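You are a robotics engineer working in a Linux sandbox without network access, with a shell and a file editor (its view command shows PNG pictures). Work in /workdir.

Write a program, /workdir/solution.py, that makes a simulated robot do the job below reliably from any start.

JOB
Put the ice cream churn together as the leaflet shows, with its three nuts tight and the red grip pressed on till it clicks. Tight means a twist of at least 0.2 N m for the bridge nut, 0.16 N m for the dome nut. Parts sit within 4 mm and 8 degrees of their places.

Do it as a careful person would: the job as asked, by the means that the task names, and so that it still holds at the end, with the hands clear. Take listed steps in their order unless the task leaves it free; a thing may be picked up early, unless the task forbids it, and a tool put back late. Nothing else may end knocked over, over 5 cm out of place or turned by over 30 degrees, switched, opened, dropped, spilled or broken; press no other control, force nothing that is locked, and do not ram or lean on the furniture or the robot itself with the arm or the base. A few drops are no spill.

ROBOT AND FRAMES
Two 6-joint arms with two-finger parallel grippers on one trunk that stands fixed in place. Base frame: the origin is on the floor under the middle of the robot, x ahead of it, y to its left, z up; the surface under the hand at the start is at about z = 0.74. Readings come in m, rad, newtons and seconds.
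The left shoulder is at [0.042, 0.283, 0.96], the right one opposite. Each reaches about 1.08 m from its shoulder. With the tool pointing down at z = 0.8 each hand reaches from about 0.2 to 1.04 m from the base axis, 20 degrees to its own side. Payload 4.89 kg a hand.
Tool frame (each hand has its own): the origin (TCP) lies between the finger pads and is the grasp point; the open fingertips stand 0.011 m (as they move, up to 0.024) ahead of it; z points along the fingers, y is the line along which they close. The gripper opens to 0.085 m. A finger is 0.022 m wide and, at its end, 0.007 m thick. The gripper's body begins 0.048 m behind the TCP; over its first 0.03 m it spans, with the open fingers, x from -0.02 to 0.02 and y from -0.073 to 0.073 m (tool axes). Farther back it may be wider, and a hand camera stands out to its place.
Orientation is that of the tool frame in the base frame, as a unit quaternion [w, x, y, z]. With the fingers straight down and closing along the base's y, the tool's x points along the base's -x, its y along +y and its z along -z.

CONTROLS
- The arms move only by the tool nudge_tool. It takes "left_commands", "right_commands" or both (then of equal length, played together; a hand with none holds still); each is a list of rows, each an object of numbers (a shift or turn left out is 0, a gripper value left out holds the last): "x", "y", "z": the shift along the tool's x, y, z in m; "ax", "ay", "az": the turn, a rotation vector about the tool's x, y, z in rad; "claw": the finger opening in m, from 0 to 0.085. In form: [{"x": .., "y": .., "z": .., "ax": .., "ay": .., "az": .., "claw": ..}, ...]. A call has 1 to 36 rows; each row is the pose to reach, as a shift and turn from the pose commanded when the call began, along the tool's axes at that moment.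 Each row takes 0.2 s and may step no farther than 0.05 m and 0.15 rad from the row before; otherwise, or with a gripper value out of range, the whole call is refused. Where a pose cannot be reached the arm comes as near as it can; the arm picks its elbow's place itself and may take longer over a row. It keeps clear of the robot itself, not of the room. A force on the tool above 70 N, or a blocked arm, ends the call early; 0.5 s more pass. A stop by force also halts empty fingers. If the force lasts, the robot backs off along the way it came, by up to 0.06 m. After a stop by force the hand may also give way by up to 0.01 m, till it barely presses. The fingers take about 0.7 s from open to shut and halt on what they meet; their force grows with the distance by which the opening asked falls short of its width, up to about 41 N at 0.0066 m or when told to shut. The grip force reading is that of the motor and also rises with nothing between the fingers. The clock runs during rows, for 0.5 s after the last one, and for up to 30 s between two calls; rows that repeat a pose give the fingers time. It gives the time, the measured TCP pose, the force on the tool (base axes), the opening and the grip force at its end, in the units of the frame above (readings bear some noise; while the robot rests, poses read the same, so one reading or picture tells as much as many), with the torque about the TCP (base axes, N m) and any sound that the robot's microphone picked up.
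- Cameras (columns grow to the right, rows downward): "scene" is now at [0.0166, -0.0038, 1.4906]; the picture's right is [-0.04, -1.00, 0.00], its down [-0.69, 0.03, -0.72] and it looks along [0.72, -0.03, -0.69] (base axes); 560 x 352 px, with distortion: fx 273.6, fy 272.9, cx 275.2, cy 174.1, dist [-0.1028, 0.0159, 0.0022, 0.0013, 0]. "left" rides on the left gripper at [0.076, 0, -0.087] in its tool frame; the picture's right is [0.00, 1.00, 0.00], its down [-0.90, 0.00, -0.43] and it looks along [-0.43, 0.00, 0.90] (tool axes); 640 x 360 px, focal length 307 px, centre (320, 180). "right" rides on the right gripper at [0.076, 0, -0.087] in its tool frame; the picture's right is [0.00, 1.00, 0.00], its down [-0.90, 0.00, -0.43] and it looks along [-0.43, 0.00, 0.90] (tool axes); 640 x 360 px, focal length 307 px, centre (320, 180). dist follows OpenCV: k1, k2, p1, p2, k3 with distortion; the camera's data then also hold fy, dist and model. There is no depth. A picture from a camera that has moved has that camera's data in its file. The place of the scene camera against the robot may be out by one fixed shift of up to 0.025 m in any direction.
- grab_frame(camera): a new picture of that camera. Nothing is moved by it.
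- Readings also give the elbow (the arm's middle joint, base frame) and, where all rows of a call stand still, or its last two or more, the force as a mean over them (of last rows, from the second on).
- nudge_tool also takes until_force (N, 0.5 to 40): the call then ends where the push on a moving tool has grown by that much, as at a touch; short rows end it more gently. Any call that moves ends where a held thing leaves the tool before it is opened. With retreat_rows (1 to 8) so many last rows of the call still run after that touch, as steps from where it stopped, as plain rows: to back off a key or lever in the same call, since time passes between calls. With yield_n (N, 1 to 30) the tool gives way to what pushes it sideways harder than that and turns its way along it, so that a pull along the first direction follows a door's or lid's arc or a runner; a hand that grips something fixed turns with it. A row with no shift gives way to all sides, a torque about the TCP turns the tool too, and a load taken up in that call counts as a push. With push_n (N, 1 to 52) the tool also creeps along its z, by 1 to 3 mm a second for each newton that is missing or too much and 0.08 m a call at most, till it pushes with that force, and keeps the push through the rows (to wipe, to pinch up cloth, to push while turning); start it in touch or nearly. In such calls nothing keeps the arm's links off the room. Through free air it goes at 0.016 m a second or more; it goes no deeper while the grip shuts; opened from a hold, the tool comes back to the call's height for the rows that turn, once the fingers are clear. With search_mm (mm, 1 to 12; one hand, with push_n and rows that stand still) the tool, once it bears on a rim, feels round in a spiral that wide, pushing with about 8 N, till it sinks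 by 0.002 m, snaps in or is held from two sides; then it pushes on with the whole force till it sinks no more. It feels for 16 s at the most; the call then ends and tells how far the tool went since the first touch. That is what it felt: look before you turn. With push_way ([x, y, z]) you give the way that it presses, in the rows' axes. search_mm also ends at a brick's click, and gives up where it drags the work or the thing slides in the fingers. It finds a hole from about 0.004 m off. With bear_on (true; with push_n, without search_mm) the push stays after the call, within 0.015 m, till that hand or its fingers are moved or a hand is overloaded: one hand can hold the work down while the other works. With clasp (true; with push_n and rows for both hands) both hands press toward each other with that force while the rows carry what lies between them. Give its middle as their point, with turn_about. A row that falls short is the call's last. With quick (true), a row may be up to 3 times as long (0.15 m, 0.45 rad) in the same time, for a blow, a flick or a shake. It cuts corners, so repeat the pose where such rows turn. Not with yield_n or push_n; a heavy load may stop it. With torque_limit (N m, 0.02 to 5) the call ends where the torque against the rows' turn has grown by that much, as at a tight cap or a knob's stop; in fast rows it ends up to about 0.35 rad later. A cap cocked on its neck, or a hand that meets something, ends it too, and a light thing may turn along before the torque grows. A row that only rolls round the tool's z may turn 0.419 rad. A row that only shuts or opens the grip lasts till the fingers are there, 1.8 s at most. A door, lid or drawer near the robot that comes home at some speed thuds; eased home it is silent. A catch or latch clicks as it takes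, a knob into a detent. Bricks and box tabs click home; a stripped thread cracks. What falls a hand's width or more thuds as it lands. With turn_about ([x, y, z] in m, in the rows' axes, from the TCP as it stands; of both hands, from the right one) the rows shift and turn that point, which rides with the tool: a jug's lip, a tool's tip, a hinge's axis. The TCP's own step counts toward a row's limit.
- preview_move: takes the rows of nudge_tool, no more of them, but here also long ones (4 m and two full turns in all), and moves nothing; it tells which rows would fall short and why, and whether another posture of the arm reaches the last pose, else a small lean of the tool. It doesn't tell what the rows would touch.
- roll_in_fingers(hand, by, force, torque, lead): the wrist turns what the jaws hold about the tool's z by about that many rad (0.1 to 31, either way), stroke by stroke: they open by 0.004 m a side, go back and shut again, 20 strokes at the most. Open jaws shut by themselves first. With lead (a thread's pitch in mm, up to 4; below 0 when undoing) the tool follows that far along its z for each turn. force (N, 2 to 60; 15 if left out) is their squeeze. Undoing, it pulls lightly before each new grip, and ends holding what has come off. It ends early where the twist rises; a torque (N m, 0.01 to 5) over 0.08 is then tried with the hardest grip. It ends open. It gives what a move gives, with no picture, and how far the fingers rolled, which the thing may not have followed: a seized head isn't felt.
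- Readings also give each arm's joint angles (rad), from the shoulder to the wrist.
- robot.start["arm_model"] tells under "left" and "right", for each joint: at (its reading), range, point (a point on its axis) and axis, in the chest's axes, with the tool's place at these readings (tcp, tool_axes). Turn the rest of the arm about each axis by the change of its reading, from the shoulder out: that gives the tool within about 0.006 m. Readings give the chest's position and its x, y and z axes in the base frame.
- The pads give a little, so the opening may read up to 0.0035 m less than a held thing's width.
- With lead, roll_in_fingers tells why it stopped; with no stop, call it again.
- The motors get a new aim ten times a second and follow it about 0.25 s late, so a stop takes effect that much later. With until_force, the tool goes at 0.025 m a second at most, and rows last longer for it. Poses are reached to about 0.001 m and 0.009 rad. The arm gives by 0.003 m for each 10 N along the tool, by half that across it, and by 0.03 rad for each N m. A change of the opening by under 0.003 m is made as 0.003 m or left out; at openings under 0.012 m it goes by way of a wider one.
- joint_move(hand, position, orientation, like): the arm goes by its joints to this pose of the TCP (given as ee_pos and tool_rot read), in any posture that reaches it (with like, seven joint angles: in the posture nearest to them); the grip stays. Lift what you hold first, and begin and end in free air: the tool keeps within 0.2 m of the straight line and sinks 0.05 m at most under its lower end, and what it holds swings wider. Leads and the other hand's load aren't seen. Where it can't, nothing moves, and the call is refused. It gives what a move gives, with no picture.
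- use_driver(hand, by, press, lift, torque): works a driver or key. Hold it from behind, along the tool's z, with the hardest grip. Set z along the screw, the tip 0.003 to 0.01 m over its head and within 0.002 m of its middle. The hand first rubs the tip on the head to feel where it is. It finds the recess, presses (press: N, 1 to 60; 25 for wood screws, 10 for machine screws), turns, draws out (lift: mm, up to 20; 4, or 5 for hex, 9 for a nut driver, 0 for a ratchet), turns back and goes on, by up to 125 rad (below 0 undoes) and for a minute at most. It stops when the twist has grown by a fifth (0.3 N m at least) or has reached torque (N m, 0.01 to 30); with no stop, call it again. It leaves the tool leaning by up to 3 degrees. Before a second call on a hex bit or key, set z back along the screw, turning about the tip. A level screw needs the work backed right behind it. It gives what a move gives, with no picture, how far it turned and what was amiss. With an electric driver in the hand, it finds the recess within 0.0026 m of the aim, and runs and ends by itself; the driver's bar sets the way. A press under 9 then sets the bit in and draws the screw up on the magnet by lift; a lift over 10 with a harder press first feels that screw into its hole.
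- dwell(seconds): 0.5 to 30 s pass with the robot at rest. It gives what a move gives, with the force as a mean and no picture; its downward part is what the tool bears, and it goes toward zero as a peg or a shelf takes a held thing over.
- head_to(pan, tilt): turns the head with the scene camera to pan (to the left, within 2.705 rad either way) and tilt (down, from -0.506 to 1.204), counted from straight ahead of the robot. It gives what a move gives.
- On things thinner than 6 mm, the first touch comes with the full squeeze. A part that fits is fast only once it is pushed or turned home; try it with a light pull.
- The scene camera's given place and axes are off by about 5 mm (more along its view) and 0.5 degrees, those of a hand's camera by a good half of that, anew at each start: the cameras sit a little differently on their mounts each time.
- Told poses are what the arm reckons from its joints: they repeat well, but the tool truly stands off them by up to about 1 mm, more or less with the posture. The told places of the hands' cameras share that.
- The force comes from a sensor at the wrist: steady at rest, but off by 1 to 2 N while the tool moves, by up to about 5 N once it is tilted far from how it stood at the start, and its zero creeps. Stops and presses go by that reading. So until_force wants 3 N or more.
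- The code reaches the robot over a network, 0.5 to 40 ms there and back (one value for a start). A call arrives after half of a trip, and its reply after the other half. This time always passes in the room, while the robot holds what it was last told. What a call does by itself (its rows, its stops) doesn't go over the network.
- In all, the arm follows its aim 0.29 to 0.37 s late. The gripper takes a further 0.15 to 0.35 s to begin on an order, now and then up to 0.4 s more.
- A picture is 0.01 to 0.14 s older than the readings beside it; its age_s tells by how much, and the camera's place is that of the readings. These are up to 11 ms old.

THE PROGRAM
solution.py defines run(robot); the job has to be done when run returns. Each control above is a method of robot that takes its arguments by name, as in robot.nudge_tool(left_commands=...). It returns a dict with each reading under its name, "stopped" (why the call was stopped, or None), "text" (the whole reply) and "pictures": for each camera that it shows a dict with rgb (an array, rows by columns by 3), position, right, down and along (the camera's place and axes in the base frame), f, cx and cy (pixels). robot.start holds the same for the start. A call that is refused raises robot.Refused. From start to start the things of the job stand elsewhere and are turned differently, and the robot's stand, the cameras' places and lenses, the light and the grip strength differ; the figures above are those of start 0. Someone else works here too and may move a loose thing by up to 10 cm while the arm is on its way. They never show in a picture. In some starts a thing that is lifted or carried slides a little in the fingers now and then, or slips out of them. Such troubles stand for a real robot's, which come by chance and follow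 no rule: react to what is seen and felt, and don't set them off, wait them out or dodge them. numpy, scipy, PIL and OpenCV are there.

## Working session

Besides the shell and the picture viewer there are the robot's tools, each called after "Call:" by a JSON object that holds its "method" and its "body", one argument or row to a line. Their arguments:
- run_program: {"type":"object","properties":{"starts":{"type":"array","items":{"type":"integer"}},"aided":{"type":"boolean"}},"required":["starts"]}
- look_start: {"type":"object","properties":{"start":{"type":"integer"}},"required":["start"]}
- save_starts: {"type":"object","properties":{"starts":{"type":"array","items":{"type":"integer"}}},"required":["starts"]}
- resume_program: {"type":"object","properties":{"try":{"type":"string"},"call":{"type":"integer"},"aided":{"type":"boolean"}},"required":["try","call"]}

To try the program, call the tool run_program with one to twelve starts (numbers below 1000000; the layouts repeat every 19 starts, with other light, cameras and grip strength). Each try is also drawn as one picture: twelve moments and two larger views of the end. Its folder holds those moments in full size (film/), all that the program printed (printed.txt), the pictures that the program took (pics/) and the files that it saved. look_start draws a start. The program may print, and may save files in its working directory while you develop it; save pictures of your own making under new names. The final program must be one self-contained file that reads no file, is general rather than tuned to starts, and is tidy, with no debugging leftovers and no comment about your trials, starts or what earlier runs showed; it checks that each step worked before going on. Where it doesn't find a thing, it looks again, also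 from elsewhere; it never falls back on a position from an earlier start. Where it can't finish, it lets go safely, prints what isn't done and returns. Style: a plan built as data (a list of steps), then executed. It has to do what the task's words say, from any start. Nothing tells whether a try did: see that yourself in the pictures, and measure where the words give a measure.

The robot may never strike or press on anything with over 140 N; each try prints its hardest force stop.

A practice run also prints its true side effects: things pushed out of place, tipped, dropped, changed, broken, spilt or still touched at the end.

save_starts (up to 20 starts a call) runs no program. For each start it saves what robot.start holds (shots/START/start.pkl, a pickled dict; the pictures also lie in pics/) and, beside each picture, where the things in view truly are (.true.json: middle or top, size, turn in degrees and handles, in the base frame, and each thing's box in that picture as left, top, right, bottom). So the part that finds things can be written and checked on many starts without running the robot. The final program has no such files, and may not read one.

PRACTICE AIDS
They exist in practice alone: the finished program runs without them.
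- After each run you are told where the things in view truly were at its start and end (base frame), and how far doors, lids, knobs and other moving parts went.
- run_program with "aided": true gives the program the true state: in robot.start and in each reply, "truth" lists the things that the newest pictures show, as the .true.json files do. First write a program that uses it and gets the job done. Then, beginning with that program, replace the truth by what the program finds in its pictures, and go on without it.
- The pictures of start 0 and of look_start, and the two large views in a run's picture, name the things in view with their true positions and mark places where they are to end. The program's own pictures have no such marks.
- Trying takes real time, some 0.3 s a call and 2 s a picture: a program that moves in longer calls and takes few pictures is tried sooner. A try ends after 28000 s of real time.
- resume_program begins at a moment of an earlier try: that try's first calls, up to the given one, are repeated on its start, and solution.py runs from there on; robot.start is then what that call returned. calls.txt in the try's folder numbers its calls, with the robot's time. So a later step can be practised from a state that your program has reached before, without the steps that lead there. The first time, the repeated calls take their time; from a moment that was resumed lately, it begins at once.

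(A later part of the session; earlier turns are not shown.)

```bash
cd /workdir && wc -l src/*.py dev/*.py && cat dev/head.py src/10_geometry.py src/20_solids.py
```

```text
   79 src/10_geometry.py
  189 src/20_solids.py
   68 src/25_parts.py
  122 src/30_arm.py
  281 src/40_vision.py
  272 src/50_world.py
  139 src/60_find.py
   38 src/70_survey.py
   36 dev/base0.py
   43 dev/base1.py
   43 dev/collect.py
  106 dev/dims.py
   45 dev/dims2.py
   76 dev/dv.py
    6 dev/head.py
   45 dev/kin.py
  192 dev/lib0.py
   40 dev/mock.py
   14 dev/mont.py
   23 dev/rec.py
   17 dev/t1.py
   13 dev/t2.py
 1887 total
import functools

import cv2
import numpy as np
from scipy.spatial.transform import Rotation

# ----------------------------------------------------------------------------- poses

X, Y, Z = np.eye(3)


def unit(v):
    v = np.asarray(v, float)
    return v / np.maximum(np.linalg.norm(v, axis=-1, keepdims=True), 1e-12)


def pose(p=(0, 0, 0), R=None):
    T = np.eye(4)
    T[:3, 3] = p
    if R is not None:
        T[:3, :3] = R
    return T


def shift(x=0.0, y=0.0, z=0.0):
    return pose((x, y, z))


def turn(axis, angle=1.0):
    return pose(R=Rotation.from_rotvec(np.asarray(axis, float) * angle).as_matrix())


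def frame(p, z, x):
    """The pose at p whose z axis is z and whose x axis comes nearest to x."""
    z = unit(z)
    y = unit(np.cross(z, x))
    return pose(p, np.column_stack([np.cross(y, z), y, z]))


def inverse(T):
    return pose(-T[:3, :3].T @ T[:3, 3], T[:3, :3].T)


def carry(T, points):
    return np.asarray(points) @ T[:3, :3].T + T[:3, 3]


def moved(T, by):
    return pose(T[:3, 3] + by, T[:3, :3])


def rotvec(T):
    return Rotation.from_matrix(T[:3, :3]).as_rotvec()


def blend(A, B, share):
    R = A[:3, :3] @ turn(rotvec(inverse(A) @ B), share)[:3, :3]
    return pose(A[:3, 3] + share * (B[:3, 3] - A[:3, 3]), R)


def apart(A, B):
    """Distance and angle between two poses."""
    return np.linalg.norm(A[:3, 3] - B[:3, 3]), np.linalg.norm(rotvec(inverse(A) @ B))


def angle_between(a, b):
    return float(np.arccos(np.clip(np.dot(unit(a), unit(b)), -1, 1)))


def lean(T):
    return angle_between(T[:3, 2], Z)


def heading(T):
    return float(np.arctan2(T[1, 0], T[0, 0]))


def wrap(angle, period=2 * np.pi):
    return (angle + period / 2) % period - period / 2


def level(angle):
    return np.array([np.cos(angle), np.sin(angle), 0.0])


# ----------------------------------------------------------------------------- solids

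MM = 1e-3
EDGE_STEP = 1.0 * MM
CREASE = np.cos(np.radians(38))


def circle(radius, x=0.0, y=0.0, corners=24):
    a = np.arange(corners) * 2 * np.pi / corners
    return np.column_stack([x + radius * np.cos(a), y + radius * np.sin(a)])


def rectangle(length, width, x=0.0, y=0.0):
    return np.array([(-1, -1), (1, -1), (1, 1), (-1, 1)]) * (length / 2, width / 2) + (x, y)


def outward(corners):
    along = unit(np.roll(corners, -1, 0) - corners)
    return np.column_stack([along[:, 1], -along[:, 0]])


def polygon_distance(corners, normals, sides, points):
    """Signed distance of plane points from a polygon, taken from the given sides."""
    a, run = corners[sides], (np.roll(corners, -1, 0) - corners)[sides]
    rel = points[:, None] - a
    share = np.clip((rel * run).sum(-1) / (run * run).sum(-1), 0, 1)
    gap = np.linalg.norm(rel - share[..., None] * run, axis=-1)
    side = (rel * normals[sides]).sum(-1)
    nearest = np.argmin(gap - 1e-4 * np.abs(side), axis=1)
    rows = np.arange(len(points))
    return np.where(side[rows, nearest] < 0, -1, 1) * gap[rows, nearest]


class Solid:
    """A rigid piece. Each of its edges is (start, end, normal of one face, normal of the other)."""

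    def __init__(self, edges, paint, at):
        self.paint = paint
        self.at = np.eye(4) if at is None else at
        self.back = inverse(self.at)
        samples = []
        for start, end, one, other in edges:
            count = max(1, round(np.linalg.norm(end - start) / EDGE_STEP))
            points = start + np.outer((np.arange(count) + 0.5) / count, end - start)
            samples.append(np.hstack([points, np.tile(np.r_[unit(end - start), one, other], (count, 1))]))
        self.samples = np.vstack(samples).reshape(-1, 4, 3) @ self.at[:3, :3].T
        self.samples[:, 0] += self.at[:3, 3]
        self.centre = (self.samples[:, 0].min(0) + self.samples[:, 0].max(0)) / 2
        self.radius = np.linalg.norm(self.samples[:, 0] - self.centre, axis=1).max() + EDGE_STEP


class Round(Solid):
    """A turned piece, from its section: (radius, height) in mm, counter-clockwise."""

    def __init__(self, section, paint=None, at=None):
        self.corners = np.array(section, float) * MM
        self.normals = outward(self.corners)
        self.ends = np.roll(self.corners, -1, 0)
        self.sides = np.flatnonzero(self.corners[:, 0] + self.ends[:, 0] > 0)
        count = int(np.clip(np.sqrt(self.corners[:, 0].max() / MM) * 9, 24, 64))
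        spokes = circle(1, corners=count)
        faces = unit(spokes + np.roll(spokes, -1, 0))

        def spun(pair, spoke):
            return np.array([*(pair[0] * spoke), pair[1]])

        edges = []
        for i, (corner, normal) in enumerate(zip(self.corners, self.normals)):
            if corner[0] > 0:
                edges += [(spun(corner, spokes[k - 1]), spun(corner, spokes[k]), spun(normal, faces[k - 1]),
                           spun(self.normals[i - 1], faces[k - 1])) for k in range(count)]
            if i in self.sides and normal[0] > 0.2:
                edges += [(spun(corner, spokes[k]), spun(self.ends[i], spokes[k]), spun(normal, faces[k - 1]),
                           spun(normal, faces[k])) for k in range(count)]
        super().__init__(edges, paint, at)

    def distance(self, points):
        p = carry(self.back, points)
        flat = np.column_stack([np.hypot(p[:, 0], p[:, 1]), p[:, 2]])
        return polygon_distance(self.corners, self.normals, self.sides, flat)

    def depth(self, eye, rays):
        o, d = carry(self.back, eye), rays @ self.back[:3, :3].T
        start, run, n = self.corners[self.sides], (self.ends - self.corners)[self.sides], self.normals[self.sides]
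        k = (n * start).sum(1) - n[:, 1] * o[2]
        dz = d[:, 2:] * n[:, 1]
        a = (d[:, :2] ** 2).sum(1)[:, None] * n[:, 0] ** 2 - dz ** 2
        b = (d[:, :2] @ o[:2])[:, None] * n[:, 0] ** 2 + k * dz
        c = (o[:2] @ o[:2]) * n[:, 0] ** 2 - k ** 2
        best = np.full(len(d), np.inf)
        with np.errstate(invalid="ignore", divide="ignore"):
            root = np.sqrt(b * b - a * c + 1e-15)
            for t in ((-b - root) / a, (-b + root) / a):
                dr = np.hypot(o[0] + t * d[:, :1], o[1] + t * d[:, 1:2]) - start[:, 0]
                dh = o[2] + t * d[:, 2:] - start[:, 1]
                share = (dr * run[:, 0] + dh * run[:, 1]) / (run * run).sum(1)
                on = (t > 0) & (share >= 0) & (share <= 1) & (np.abs(dr * n[:, 0] + dh * n[:, 1]) < 1e-4)
                best = np.minimum(best, np.where(on, t, np.inf).min(1))
        return best


class Block(Solid):
    """A convex outline (mm, counter-clockwise) drawn out from one height to another, with through holes."""

    def __init__(self, outline, low, high, paint=None, at=None, holes=()):
        self.corners = np.array(outline, float) * MM
        self.normals = outward(self.corners)
        self.low, self.high = low * MM, high * MM
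        edges = []
        for k, loop in enumerate([self.corners] + [np.array(hole)[::-1] * MM for hole in holes]):
            walls = np.column_stack([outward(loop), np.zeros(len(loop))])
            for i in range(len(loop)):
                for height, face in ((self.low, -Z), (self.high, Z)):
                    edges.append((np.r_[loop[i - 1], height], np.r_[loop[i], height], face, walls[i - 1]))
                if k == 0:
                    edges.append((np.r_[loop[i], self.low], np.r_[loop[i], self.high], walls[i - 1], walls[i]))
        super().__init__(edges, paint, at)

    def distance(self, points):
        p = carry(self.back, points)
        side = polygon_distance(self.corners, self.normals, slice(None), p[:, :2])
        end = np.maximum(self.low - p[:, 2], p[:, 2] - self.high)
        return np.hypot(np.maximum(side, 0), np.maximum(end, 0)) + np.minimum(np.maximum(side, end), 0)

    def depth(self, eye, rays):
        o, d = carry(self.back, eye), rays @ self.back[:3, :3].T
        room = np.r_[((self.corners - o[:2]) * self.normals).sum(1), self.high - o[2], o[2] - self.low]
        rate = np.column_stack([d[:, :2] @ self.normals.T, d[:, 2], -d[:, 2]])
        t = room / np.where(np.abs(rate) < 1e-9, 1e-9, rate)
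        enter = np.where(rate < -1e-9, t, -np.inf).max(1)
        leave = np.where(rate < -1e-9, np.inf, t).min(1)
        return np.where((enter < leave) & (enter > 0), enter, np.inf)


def rod(radius, low, high, paint=None, at=None):
    return Round([(0, low), (radius, low), (radius, high), (0, high)], paint, at)


def depth_of(solids, eye, rays):
    """How far each ray runs from the eye till it meets one of the solids."""
    best = np.full(len(rays), np.inf)
    for solid in solids:
        to = solid.centre - eye
        near = np.flatnonzero(to @ to - (rays @ to) ** 2 < solid.radius ** 2)
        if len(near):
            best[near] = np.minimum(best[near], solid.depth(eye, rays[near]))
    return best


class Shape:
    """Solids that move as one. Those given as bulk hide and hinder, but their edges are not looked for."""

    def __init__(self, solids, bulk=()):
        self.solids = list(solids) + list(bulk)
        self.samples = np.vstack([s.samples for s in solids])
        self.paints = np.concatenate([np.full(len(s.samples), s.paint or "", "U8") for s in solids])
        self.sharp = (self.samples[:, 2] * self.samples[:, 3]).sum(1) < CREASE
        self.points = np.vstack([s.samples[:, 0] for s in self.solids])
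        self.centre = (self.points.min(0) + self.points.max(0)) / 2
        self.radius = np.linalg.norm(self.points - self.centre, axis=1).max()
        cells = np.round(self.points / max(2.5 * MM, self.radius / 9)).astype(int)
        self.skin = self.points[np.unique(cells, axis=0, return_index=True)[1]]

    def distance(self, points, within=0.03):
        """Signed distance of points from the shape; exact where it is less than `within`."""
        best = np.full(len(points), within)
        for solid in self.solids:
            near = np.flatnonzero(((points - solid.centre) ** 2).sum(1) < (solid.radius + within) ** 2)
            if len(near):
                best[near] = np.minimum(best[near], solid.distance(points[near]))
        return best

    def edges(self, eye, spacing):
        """Edge points seen from the eye: place, direction, way out of the shape, paint, whether on its outline."""
        to_eye = eye - self.samples[:, 0]
        front = (self.samples[:, 2:] * to_eye[:, None]).sum(-1) > 0
        rim = front[:, 0] != front[:, 1]
        rows = np.flatnonzero(rim | (self.sharp & front[:, 0]))
        seen_length = np.linalg.norm(np.cross(self.samples[rows, 1], unit(to_eye[rows])), axis=1) * EDGE_STEP
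        rows = rows[np.diff(np.floor(np.cumsum(seen_length) / spacing), prepend=0) > 0]
        points, along = self.samples[rows, 0], self.samples[rows, 1]
        out = unit(self.samples[rows, 2] + self.samples[rows, 3])
        probe = points + 0.6 * MM * out - eye
        reach = np.linalg.norm(probe, axis=1)
        met = depth_of(self.solids, eye, probe / reach[:, None])
        keep = met > reach
        return points[keep], along[keep], out[keep], self.paints[rows][keep], (rim[rows] & np.isinf(met))[keep]
```

```bash
cd /workdir && cat src/25_parts.py src/30_arm.py
```

```text
# ----------------------------------------------------------------------------- the churn's parts (mm; z up as fitted)

TABLE, BOARD = 0.74, 0.748
TABLE_WIDTH, TABLE_DEPTH, LEAFLET_SLOPE = 1.2, 0.85, np.radians(62)
POST_SPAN, POST_TOP, TUB_FLOOR, POCKET_RADIUS, CRANK_THROW = 103, 140, 12, 61, 55


def pocket_place(k, height=0.0):
    return turn(Z, np.pi / 4 + k * np.pi / 2) @ shift(0, POCKET_RADIUS * MM, height * MM)


def tub_shape():
    solids = [Round([(0, 0), (89, 0), (92, 85), (81.8, 85), (79, TUB_FLOOR), (0, TUB_FLOOR)])]
    for x in (-POST_SPAN, POST_SPAN):
        solids += [Block(rectangle(22.8, 23.2, x), 25, POST_TOP, "green"), rod(2.7, POST_TOP, 161, at=shift(x * MM))]
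    solids += [Block(rectangle(52, 26), TUB_FLOOR, 36, at=pocket_place(k), holes=[rectangle(47, 21)]) for k in range(4)]
    solids += [Round([(43, TUB_FLOOR), (46.6, TUB_FLOOR), (46.6, 15.5), (43, 15.5)])]
    return Shape(solids)


def dasher_shape():
    upright = [turn(Z, a) @ turn(X, np.pi / 2) for a in (0, np.pi / 2)]
    paddles = [Block(rectangle(*size), -2, 2, at=at) for at in upright
               for size in ((72, 10, 0, 20.5), (72, 10, 0, 78), (9, 47.5, 31.5, 49.25), (9, 47.5, -31.5, 49.25))]
    return Shape(paddles + [rod(5, 0, 157), Block(rectangle(7, 7), 157, 167.5), rod(2.3, 167.5, 177)])


def crank_shape():
    side = [(-65.2, -5), (-63.5, -8.5), (-60, -10), (7, -12.6), (11.2, -11), (12.9, -7.5)]
    plate = Block(side + [(x, -y) for x, y in side[::-1]], 0, 11.6, "green", holes=[rectangle(7.8, 7.8)])
    return Shape([plate, rod(3.2, 11.6, 33, at=shift(-CRANK_THROW * MM))])


def pack_shape():
    corner = circle(3, corners=12)[:4] + (19, 5.8)
    half = np.vstack([corner, corner[::-1] * (-1, 1)])
    return Shape([Block(np.vstack([half, -half]), 0.7, 94.3, "blue")])


def board_shape(fixtures):
    return Shape([Block(rectangle(320, 290), 0, 8), *fixtures])


SHAPES = {
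    "table": Shape([Block(rectangle(TABLE_DEPTH / MM, TABLE_WIDTH / MM, TABLE_DEPTH / MM / 2), -30, 0)]),
    "leaflet": Shape([Block(rectangle(297, 420, 148.5), -3, 0, at=turn(Y, -LEAFLET_SLOPE))]),
    "parts board": board_shape([Block(rectangle(6, 40, x, y), 8, 24) for x in (44, 72, 114, 142) for y in (27, 115)]
                               + [Block(rectangle(40, 8, -128, y), 8, 16) for y in (-65, 65)]),
    "fittings board": board_shape([Round([(5.5, 8), (12, 8), (12, 22), (5.5, 22)], at=shift(0.108, 0.1)),
                                   rod(4.5, 8, 18, at=shift(-0.015, 0.1))]),
    "tub": tub_shape(),
    "can": Shape([Round([(0, 0), (41.9, 0), (41.9, 100), (40.1, 100), (40.1, 4), (10.5, 4), (10.5, 13), (5.4, 13),
                         (5.4, 4), (0, 4)])]),
    "pack": pack_shape(),
    "dasher": dasher_shape(),
    "ring": Shape([Round([(42.8, 0), (46.8, 0), (46.8, 12.2), (38.5, 12.2), (38.5, 8.8), (42.8, 8.8)], "orange")]),
    "lid": Shape([Round([(5.5, 0), (37, 0), (37, 5), (45, 5), (45, 9), (13.8, 9), (13.8, 24.5), (5.5, 24.5)], "white")]),
    "bridge": Shape([Block(rectangle(233.6, 33.7), 0, 9.8, "green",
                           holes=[circle(8.4), circle(3.8, POST_SPAN), circle(3.8, -POST_SPAN)])]),
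    "nut": Shape([Round([(3.1, 0), (7, 0), (7, 7), (13.6, 7), (13.6, 17.8), (3.1, 17.8)], "dark")]),
    "bush": Shape([Round([(5.5, 0), (7.7, 0), (7.7, 8), (12.7, 8), (12.7, 20), (5.5, 20)], "brass")]),
    "spacer": Shape([Round([(5.4, 0), (10.5, 0), (10.5, 10.8), (5.4, 10.8)], "green")]),
    "crank": crank_shape(),
    "dome": Shape([Round([(3, 0), (11.7, 0), (11.7, 10), (10.4, 15), (6, 18.6), (0, 19.6), (0, 10), (3, 10)], "brass")]),
    "grip": Shape([Round([(3.6, 0), (10.5, 0), (12, 34), (9.5, 41.5), (0, 41.5), (0, 24), (3.6, 24)], "red")]),
}


# ----------------------------------------------------------------------------- the robot's own body

SIDE = {"left": 1, "right": -1}
UPPER_ARM, FOREARM, WRIST_SIDE, WRIST_OUT, HAND_LENGTH = 0.425, 0.392, 0.134, 0.1, 0.242
JOINT_LOW = np.array([-2.9, -1.6, 0.25, -1.1, 0.22, -3.0])
JOINT_HIGH = np.array([2.9, 1.9, 2.75, 4.7, 2.9, 3.0])
WIDE_OPEN = 0.085


def shoulder(side):
    return np.array([0.06, 0.42 * SIDE[side], 0.96])


def joints_for(side, tools):
    """Joint angles (elbow up) for tool poses; NaN where a pose is out of reach."""
    s, tools = SIDE[side], np.asarray(tools)
    x, z = tools[..., :3, 0], tools[..., :3, 2]
    c = tools[..., :3, 3] - HAND_LENGTH * z - shoulder(side)
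    with np.errstate(invalid="ignore"):
        pan = np.arctan2(c[..., 1], c[..., 0]) + s * np.arcsin(WRIST_SIDE / np.hypot(c[..., 0], c[..., 1]))
        out = np.stack([np.cos(pan), np.sin(pan), 0 * pan], -1)
        across = np.cross(Z, out)
        link = unit(np.cross(z, across))
        w = c - WRIST_OUT * link
        r, h = (w * out).sum(-1), w[..., 2]
        elbow = np.arccos((r * r + h * h - UPPER_ARM ** 2 - FOREARM ** 2) / (2 * UPPER_ARM * FOREARM))
        lift = np.arctan2(r, h) - np.arctan2(FOREARM * np.sin(elbow), UPPER_ARM + FOREARM * np.cos(elbow))
        pitch = lift + elbow - np.arctan2(-link[..., 2], (link * out).sum(-1))
        yaw = np.arccos(np.clip(-s * (z * across).sum(-1), -1, 1))
        roll = -s * np.arctan2((np.cross(x, link) * z).sum(-1), -(x * link).sum(-1))
        q = np.stack([-s * pan, lift, elbow, wrap(pitch - 1.8) + 1.8, yaw, roll], -1)
        within = ((q >= JOINT_LOW) & (q <= JOINT_HIGH)).all(-1)
    return np.where(within[..., None], q, np.nan)


def arm_chain(side, q):
    """Shoulder, elbow and wrist points of an arm, its inward direction and its tool pose."""
    s, out = SIDE[side], level(-SIDE[side] * q[0])
    inward = -s * np.cross(Z, out)
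    elbow = shoulder(side) + UPPER_ARM * (np.sin(q[1]) * out + np.cos(q[1]) * Z)
    wrist1 = elbow + FOREARM * (np.sin(q[1] + q[2]) * out + np.cos(q[1] + q[2]) * Z)
    wrist2 = wrist1 + WRIST_SIDE * inward
    pitch = q[1] + q[2] - q[3]
    link = np.cos(pitch) * out - np.sin(pitch) * Z
    wrist3 = wrist2 + WRIST_OUT * link
    z = np.cos(q[4]) * inward - np.sin(q[4]) * (np.cos(pitch) * Z + np.sin(pitch) * out)
    tool = frame(wrist3 + HAND_LENGTH * z, z, -link) @ turn(Z, -s * q[5])
    return [shoulder(side), elbow, wrist1, wrist2, wrist3], inward, tool


def reachable(side, tools):
    return np.isfinite(joints_for(side, tools)).all(-1)


def tip_ahead(opening):
    """How far the fingertips stand ahead of the tool's origin: they swing forward as they shut."""
    swing = 0.0376 - (WIDE_OPEN - opening) / 2
    return np.sqrt(0.0571 ** 2 - swing ** 2) - 0.0322


def beads(start, end, radius, step):
    count = max(2, int(np.ceil(np.linalg.norm(np.subtract(end, start)) / step - 1e-6)) + 1)
    return np.column_stack([np.linspace(start, end, count), np.full(count, radius)])


def lattice(xs, ys, zs, radius):
    return np.array([(x, y, z, radius) for x in xs for y in ys for z in zs], float)


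def finger_joints(opening):
    """Pad face and tip, and the (y, z) of a finger's two lower pivots and its outer knuckle, in mm."""
    face, tip = opening / 2 / MM, tip_ahead(opening) / MM
    swing = np.radians(30 - 37 * opening / WIDE_OPEN)
    knuckle = (30.6 + 31 * np.cos(swing), -83 + 38 * np.sin(swing))
    return face, tip, (face + 7.5, tip - 46.5), (face + 25, tip - 51), knuckle


@functools.cache
def gripper_balls(opening_mm):
    """Balls (x, y, z, radius) that cover the gripper, with a little room round all but the fingers."""
    face, tip, inner, outer, knuckle = finger_joints(opening_mm * MM)
    finger = [lattice(np.linspace(-10, 10, 5), (face + 1, face + 6), tip - np.array([1, 5, 10, 17, 24, 31, 37]), 1),
              lattice((-6, 0, 6), [face + 11], tip - np.array([8, 14, 21, 28, 35]), 2)]
    for x in (-8, 8):
        finger += [beads((x, *inner), (x, *outer), 7.5, 9), beads((x, *outer), (x, *knuckle), 9, 10)]
    finger += [beads((x, *inner), (x, 12.7, -79), 7.5, 9) for x in (-12, 0, 12)]
    finger = np.vstack(finger)
    body = [lattice((-9, 0, 9), (-15, -5, 5, 15), [-56], 8), lattice([0], (-24, 0, 24), [-82], 24),
            lattice((-24, 0, 24), (-16, 16), [-118], 19), beads((0, 0, -140), (0, 0, -200), 44, 20),
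            lattice([-45], (-8, 8), (-94, -112), 17), lattice([81], (-4, 4), [-100], 22), lattice([55], [0], [-115], 14)]
    return np.vstack([finger, finger * (1, -1, 1, 1)] + body) * MM


@functools.cache
def finger_shape(opening_mm):
    """The fingers as far as they show in the hand's own camera; only the pads' edges are looked for."""
    face, tip, inner, outer, knuckle = finger_joints(opening_mm * MM)
    corner = circle(3, corners=12)[:4]
    outline = [(-11, tip - 37.5), (11, tip - 37.5), *(corner + (8, tip - 3)), *(corner[::-1] * (-1, 1) + (-8, tip - 3))]
    pads, links = [], []
    for at in (np.eye(4), turn(Z, np.pi)):
        pads += [Block(outline, face + a, face + b, at=at @ turn(X, np.pi / 2)) for a, b in ((0, 1.5), (1.5, 6.6))]
        links.append(Block(rectangle(13, 6, 0, face + 10), tip - 45, tip - 5, at=at))
        for a, b, width in ((inner, outer, 28), (outer, knuckle, 28), (inner, (12.7, -79), 39)):
            start, run = np.array([0, *a]), np.array([0, *b]) - (0, *a)
            links.append(Block(rectangle(width, 13), -6, np.linalg.norm(run) + 6, at=at @ frame(start * MM, run, X)))
    return Shape(pads, links)


def arm_balls(side, q):
    """Balls that cover an arm from its elbow to its flange, with room to spare."""
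    (_, elbow, wrist1, wrist2, wrist3), inward, tool = arm_chain(side, q)
    link, z = unit(wrist3 - wrist2), tool[:3, 2]
    return np.vstack([beads(elbow, elbow + 0.14 * inward, 0.07, 0.07), beads(elbow, wrist1, 0.052, 0.05),
                      beads(wrist1, wrist2, 0.06, 0.045), beads(wrist2 - 0.03 * link, wrist3, 0.058, 0.04),
                      beads(wrist3 - 0.03 * z, wrist3 + 0.02 * z, 0.056, 0.03)])


def placed(T, balls):
    return np.column_stack([carry(T, balls[:, :3]), balls[:, 3]])
```

```bash
cd /workdir && cat src/40_vision.py
```

```text
# ----------------------------------------------------------------------------- pictures

EDGE_CONTRAST = 9.0
NOMINAL_MOUNT = pose((0.0764, 0, -0.0864), [[0, -0.90266, -0.43036], [1, 0, 0], [0, -0.43036, 0.90266]])


def ramp(value, zero, one):
    return np.clip((value - zero) / (one - zero), 0, 1)


# Each paint is told by how warm (red less blue), how tinted (green less the two) and how light a pixel is.
PAINTS = {
    "grey": lambda warm, tint, light: ramp(np.abs(warm), 0.27, 0.13) * ramp(light, 0.22, 0.35),
    "white": lambda warm, tint, light: ramp(np.abs(warm - 0.06), 0.27, 0.17) * ramp(light, 0.62, 0.8),
    "green": lambda warm, tint, light: ramp(tint - 0.1 * warm, 0.05, 0.11) * ramp(warm, 0.2, 0.05),
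    "blue": lambda warm, tint, light: ramp(warm, -0.15, -0.35) * ramp(tint, 0.13, 0.08),
    "orange": lambda warm, tint, light: ramp(0.12 * warm - tint, 0.06, 0.11) * ramp(tint, -0.23, -0.17) * ramp(warm, 0.1, 0.25),
    "red": lambda warm, tint, light: ramp(tint + 0.12 * np.maximum(warm, 0), -0.06, -0.12),
    "brass": lambda warm, tint, light: np.maximum(ramp(tint, 0.04, 0.1), ramp(warm + tint, 0.56, 0.68)) * ramp(warm, -0.05, 0.05),
    "dark": lambda warm, tint, light: ramp(light + 0.9 * warm, 0.52, 0.36) * ramp(np.abs(tint), 0.13, 0.08),
}


def nudged(T, step):
    """The pose T shifted by step[:3] and turned about its own origin by step[3:], in the outer axes."""
    return pose(T[:3, 3] + step[:3], turn(step[3:])[:3, :3] @ T[:3, :3])


def step_between(A, B):
    return np.r_[B[:3, 3] - A[:3, 3], rotvec(B @ inverse(A))]


def grain_of(image):
    """The run of an image's edges: at each pixel the doubled angle of its slope, as a vector of length 0 to 1."""
    across, down = (cv2.Sobel(image, cv2.CV_32F, *order, scale=1 / 8) for order in ((1, 0), (0, 1)))
    xx, yy, xy = ((a * b).sum(-1) for a, b in ((across, across), (down, down), (across, down)))
    return np.dstack([xx - yy, 2 * xy]) / (xx + yy + EDGE_CONTRAST ** 2)[..., None]


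def doubled(normals):
    return np.stack([normals[..., 0] ** 2 - normals[..., 1] ** 2, 2 * normals[..., 0] * normals[..., 1]], -1)


class Shot:
    """A picture with its camera's place. That of a hand's camera follows from the tool pose and the mount."""

    def __init__(self, picture, hand=None, opening=WIDE_OPEN):
        self.hand, self.opening = hand, opening
        self.rgb = np.ascontiguousarray(np.asarray(picture["rgb"])[..., :3])
        self.focal, self.middle = picture["f"], np.array([picture["cx"], picture["cy"]]) - 0.5
        if "dist" in picture:
            lens, pinhole = (np.array([[self.focal, 0, self.middle[0]], [0, fy, self.middle[1]], [0, 0, 1]])
                             for fy in (picture["fy"], self.focal))
            self.rgb = cv2.undistort(self.rgb, lens, np.array(picture["dist"], float), None, pinhole)
        self.smooth = cv2.GaussianBlur(self.rgb.astype(np.float32), (0, 0), 0.7)
        axes = Rotation.from_matrix(np.column_stack([picture[k] for k in ("right", "down", "along")]))
        self.tool = pose(picture["position"], axes.as_matrix()) @ inverse(NOMINAL_MOUNT)
        self.masks, self.grains = {}, {}

    @property
    def camera(self):
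        return self.tool @ (self.hand.mount if self.hand else NOMINAL_MOUNT)

    def pixels(self, points):
        q = carry(inverse(self.camera), points)
        return q[..., :2] / np.maximum(q[..., 2:], 1e-3) * self.focal + self.middle

    def rays(self, pixels):
        flat = (np.asarray(pixels, float) - self.middle) / self.focal
        return unit(np.concatenate([flat, np.ones_like(flat[..., :1])], -1)) @ self.camera[:3, :3].T

    def on_level(self, pixels, height):
        eye, rays = self.camera[:3, 3], self.rays(pixels)
        return eye + rays * ((height - eye[2]) / np.minimum(rays[..., 2:], -1e-3))

    def plan(self, image, points):
        """One of this picture's images at a grid of points in space; zero where the picture doesn't show them."""
        pixels = self.pixels(points)
        shown = self.inside(pixels) * sample(self.clear_view(), pixels)
        values = sample(image, np.clip(pixels, -1, 2000))
        return values * (shown if values.ndim == 2 else shown[..., None]).astype(np.float32)

    def clear_view(self):
        """One where the picture shows the room, zero where it shows the fingers."""
        if "clear" not in self.masks:
            self.masks["clear"] = np.ones(self.rgb.shape[:2], np.float32)
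            for shape, T in self.fingers():
                self.masks["clear"] -= cv2.dilate(self.cover(shape, T), np.ones((7, 7)))
        return self.masks["clear"]

    def cover(self, shape, T):
        """The part of the picture that a shape covers, taking each of its solids as convex."""
        covered = np.zeros(self.rgb.shape[:2], np.float32)
        for solid in shape.solids:
            pixels = np.clip(self.pixels(carry(T, solid.samples[::3, 0])), -3000, 3000)
            cv2.fillConvexPoly(covered, cv2.convexHull(np.round(pixels * 8).astype(np.int32)), 1, shift=3)
        return covered

    def mask(self, paint):
        if paint not in self.masks:
            red, green, blue = np.moveaxis(self.smooth, -1, 0)
            light = np.maximum(np.maximum(red, green), blue)
            warm, tint = (red - blue) / (light + 20), (green - (red + blue) / 2) / (light + 20)
            self.masks[paint] = PAINTS[paint](warm, tint, light / 255).astype(np.float32)
        return self.masks[paint]

    def grain(self, blur):
        if blur not in self.grains:
            self.grains[blur] = cv2.GaussianBlur(grain_of(self.smooth), (0, 0), blur).astype(np.float16)
        return self.grains[blur].astype(np.float32)

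    def fingers(self):
        return [(finger_shape(round(self.opening / MM)), self.tool)] if self.hand else []

    def inside(self, pixels, border=3):
        height, width = self.rgb.shape[:2]
        return ((pixels >= border) & (pixels <= (width - 1 - border, height - 1 - border))).all(-1)

    def faces(self, shape, T):
        """Whether any of a shape may be in the picture."""
        depth = carry(inverse(self.camera), carry(T, shape.centre))[2]
        return depth > 0.02 and self.inside(self.pixels(carry(T, shape.centre)), -1.3 * shape.radius / depth * self.focal)

    def hidden(self, points, things):
        """Which points lie behind one of the things."""
        eye = self.camera[:3, 3]
        reach = np.linalg.norm(points - eye, axis=1)
        rays = (points - eye) / reach[:, None]
        met = np.full(len(points), np.inf)
        for shape, T in things:
            to = carry(T, shape.centre) - eye
            if len(rays) and to @ to - (rays @ to).max() ** 2 < shape.radius ** 2:
                met = np.minimum(met, depth_of(shape.solids, carry(inverse(T), eye), rays @ T[:3, :3]))
        return met < reach - 1.5 * MM


def sample(image, pixels):
    """An image's values at an (n, m, 2) array of pixel places."""
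    pixels = np.asarray(pixels, np.float32)
    return cv2.remap(image, pixels[..., 0], pixels[..., 1], cv2.INTER_LINEAR, borderMode=cv2.BORDER_REPLICATE)


class Match:
    """A shape's visible edge points in one picture, each with the picture's edges that lie near it."""

    def __init__(self, shot, shape, T, reach, others=(), spacing=3.0, strictness=0.75):
        self.shot = shot
        eye = carry(inverse(T), shot.camera[:3, 3])
        scale = np.linalg.norm(eye - shape.centre) / shot.focal
        points, along, out, paints, outline = shape.edges(eye, max(spacing * scale, shape.radius / 40))
        self.total = max(len(points), 1)
        world = carry(T, points)
        pixels = shot.pixels(world)
        keep = np.flatnonzero(shot.inside(pixels))
        keep = keep[~shot.hidden(world[keep], others)]
        self.points, self.pixels, paints, outline = points[keep], pixels[keep], paints[keep], outline[keep]
        self.outline = outline
        if not len(keep):
            return
        tangent = unit(shot.pixels(carry(T, self.points + MM * along[keep])) - self.pixels)
        self.normals = tangent[:, ::-1] * (1, -1)
        away = shot.pixels(carry(T, self.points + MM * out[keep])) - self.pixels
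        self.normals *= np.where((self.normals * away).sum(1) < 0, -1, 1)[:, None]

        steps = np.arange(-np.ceil(reach) - 2.5, np.ceil(reach) + 2.6, 0.5)
        line = self.pixels[:, None] + steps[:, None] * self.normals[:, None]
        one, other = (sample(shot.smooth, line + sign * tangent[:, None]) for sign in (-1, 1))
        colour = (one + other + sample(shot.smooth, line)) / 3
        rise = np.linalg.norm(colour[:, 2:] - colour[:, :-2], axis=-1)
        slant = np.linalg.norm(one - other, axis=-1)[:, 1:-1] / 2
        before, here, after = rise[:, 3:-5], rise[:, 4:-4], rise[:, 5:-3]
        peak = (here >= before) & (here > after)
        bend = np.minimum(before - 2 * here + after, -1e-6)
        self.offsets = steps[5:-5] + np.where(peak, 0.25 * (before - after) / bend, 0)
        straight = here ** 2 / (here ** 2 + 4 * slant[:, 4:-4] ** 2 + 1e-6)
        self.quality = peak * straight * here ** 2 / (here ** 2 + EDGE_CONTRAST ** 2)
        for paint in set(paints) - {""}:
            rows = paints == paint
            cover = sample(shot.mask(paint), line[rows])
            inner, outer = cover[:, 1:-9], cover[:, 9:-1]
            fits = np.where(outline[rows, None], inner * (1 - 0.7 * outer), 0.8 * np.maximum(inner, outer))
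            self.quality[rows] *= 1 - strictness * (1 - fits)

    def __len__(self):
        return len(self.points)

    def misses(self, T, sigma):
        """For each point, how far its likeliest edge lies from it at pose T, and how sure that edge is."""
        now = ((self.shot.pixels(carry(T, self.points)) - self.pixels) * self.normals).sum(1)
        gaps = self.offsets - now[:, None]
        weights = self.quality * np.exp(-0.5 * (gaps / sigma) ** 2)
        best = weights.argmax(1)[:, None]
        return np.take_along_axis(gaps, best, 1)[:, 0], np.take_along_axis(weights, best, 1)[:, 0]

    def equations(self, T, sigma):
        """Weighted rows for a step of the shape, the same for a step of the camera's mount, and their targets."""
        gaps, weights = self.misses(T, sigma)
        world, camera = carry(T, self.points), self.shot.camera
        q = carry(inverse(camera), world)
        pull = np.column_stack([self.normals, -(self.normals * q[:, :2]).sum(1) / q[:, 2]]) * self.shot.focal / q[:, 2:]
        pull = pull @ camera[:3, :3].T
        weights = np.sqrt(weights * min(1.0, 40 / len(self)))[:, None] / (0.35 + 0.15 * sigma)
        by_shape = np.hstack([pull, np.cross(world - T[:3, 3], pull)])
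        axes = self.shot.tool[:3, :3]
        by_mount = -np.hstack([pull @ axes, np.cross(world - camera[:3, 3], pull) @ axes])
        return by_shape * weights, by_mount * weights, gaps * weights[:, 0]

    def scan(self, poses, blur):
        """For each of many poses near the one matched, how well the picture's edges run along the shape's."""
        world = self.points @ poses[:, :3, :3].transpose(0, 2, 1) + poses[:, None, :3, 3]
        return (sample(self.shot.grain(blur), self.shot.pixels(world)) * doubled(self.normals)).sum((1, 2))


def stiffness(shifts, turns, axes=np.eye(3)):
    """The information matrix of a pose known to these spreads along and about the given axes."""
    both = np.kron(np.eye(2), axes)
    return both @ np.diag(np.r_[np.broadcast_to(shifts, 3), np.broadcast_to(turns, 3)] ** -2.0) @ both.T


def matches_for(shape, T, shots, reach, others=(), strictness=0.75):
    matches = [Match(s, shape, T, reach, [*others, *s.fingers()], strictness=strictness) for s in shots if s.faces(shape, T)]
    return [m for m in matches if len(m) > 5]


def fit(shape, T, shots, prior, others=(), reaches=(8, 4, 2), anchor=None):
    """Move a pose till the shape's edges lie on the pictures' edges. Returns the pose and the last matches."""
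    anchor = T if anchor is None else anchor
    for reach in reaches:
        matches = matches_for(shape, T, shots, reach, others, 0.75 if reach > 1.9 else 0.3)
        for sigma in np.geomspace(reach * 0.8, reach * 0.4, 5):
            H, g = prior.copy(), prior @ step_between(T, anchor)
            for match in matches:
                rows, _, targets = match.equations(T, sigma)
                H, g = H + rows.T @ rows, g + rows.T @ targets
            T = nudged(T, np.linalg.solve(H, g))
    return T, matches


def agreement(matches, T, slack=1.0):
    """The share of the edge points that lie on a fitting edge of the pictures."""
    return float(sum(m.misses(T, slack)[1].sum() for m in matches) / (sum(len(m) for m in matches) + 15))


def centre_mount(hand, shots):
    """Shift a hand's camera till its picture of the finger pads matches."""
    for span, blur in ((13, 2.0), (3, 0.7)):
        along = np.linspace(-span, span, 13) * MM
        shifts = np.array([shift(x, y, z) for x in along for y in along for z in along])
        score = sum(Match(s, s.fingers()[0][0], s.tool, 1, spacing=4).scan(s.tool @ shifts, blur) for s in shots)
        hand.mount = moved(hand.mount, -shifts[score.argmax(), :3, 3])


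def calibrate(hand, shots, landmarks):
    """Fit how a camera sits on its hand, from the finger pads and from level things at known heights."""
    poses = [T for _, T in landmarks]
    size = 6 * (len(poses) + 1)
    for reach in (5, 3, 2, 1.5):
        pads = [Match(s, s.fingers()[0][0], s.tool, min(reach, 3)) for s in shots if s.opening > 0.08]
        seen = [matches_for(shape, T, shots, reach) for (shape, _), T in zip(landmarks, poses)]
        for sigma in np.geomspace(reach * 0.7, reach * 0.4, 4):
            H, g = np.zeros((size, size)), np.zeros(size)
            H[:6, :6] = stiffness(0.004, 0.006)
            g[:6] = H[:6, :6] @ step_between(hand.mount, NOMINAL_MOUNT)
            for match in pads:
                _, rows, targets = match.equations(match.shot.tool, min(sigma, 1.2))
                H[:6, :6] += rows.T @ rows
                g[:6] += rows.T @ targets
            for i, (matches, T) in enumerate(zip(seen, poses)):
                own, prior = np.arange(6) + 6 * (i + 1), stiffness((0.01, 0.01, 0.0004), (0.0005, 0.0005, 0.05))
                H[np.ix_(own, own)] += prior
                g[own] += prior @ step_between(T, landmarks[i][1])
                for match in matches:
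                    by_shape, by_mount, targets = match.equations(T, sigma)
                    rows, both = np.hstack([by_mount, by_shape]), np.r_[:6, own]
                    H[np.ix_(both, both)] += rows.T @ rows
                    g[both] += rows.T @ targets
            steps = np.linalg.solve(H, g).reshape(-1, 6)
            hand.mount = nudged(hand.mount, steps[0])
            poses = [nudged(T, step) for T, step in zip(poses, steps[1:])]
```

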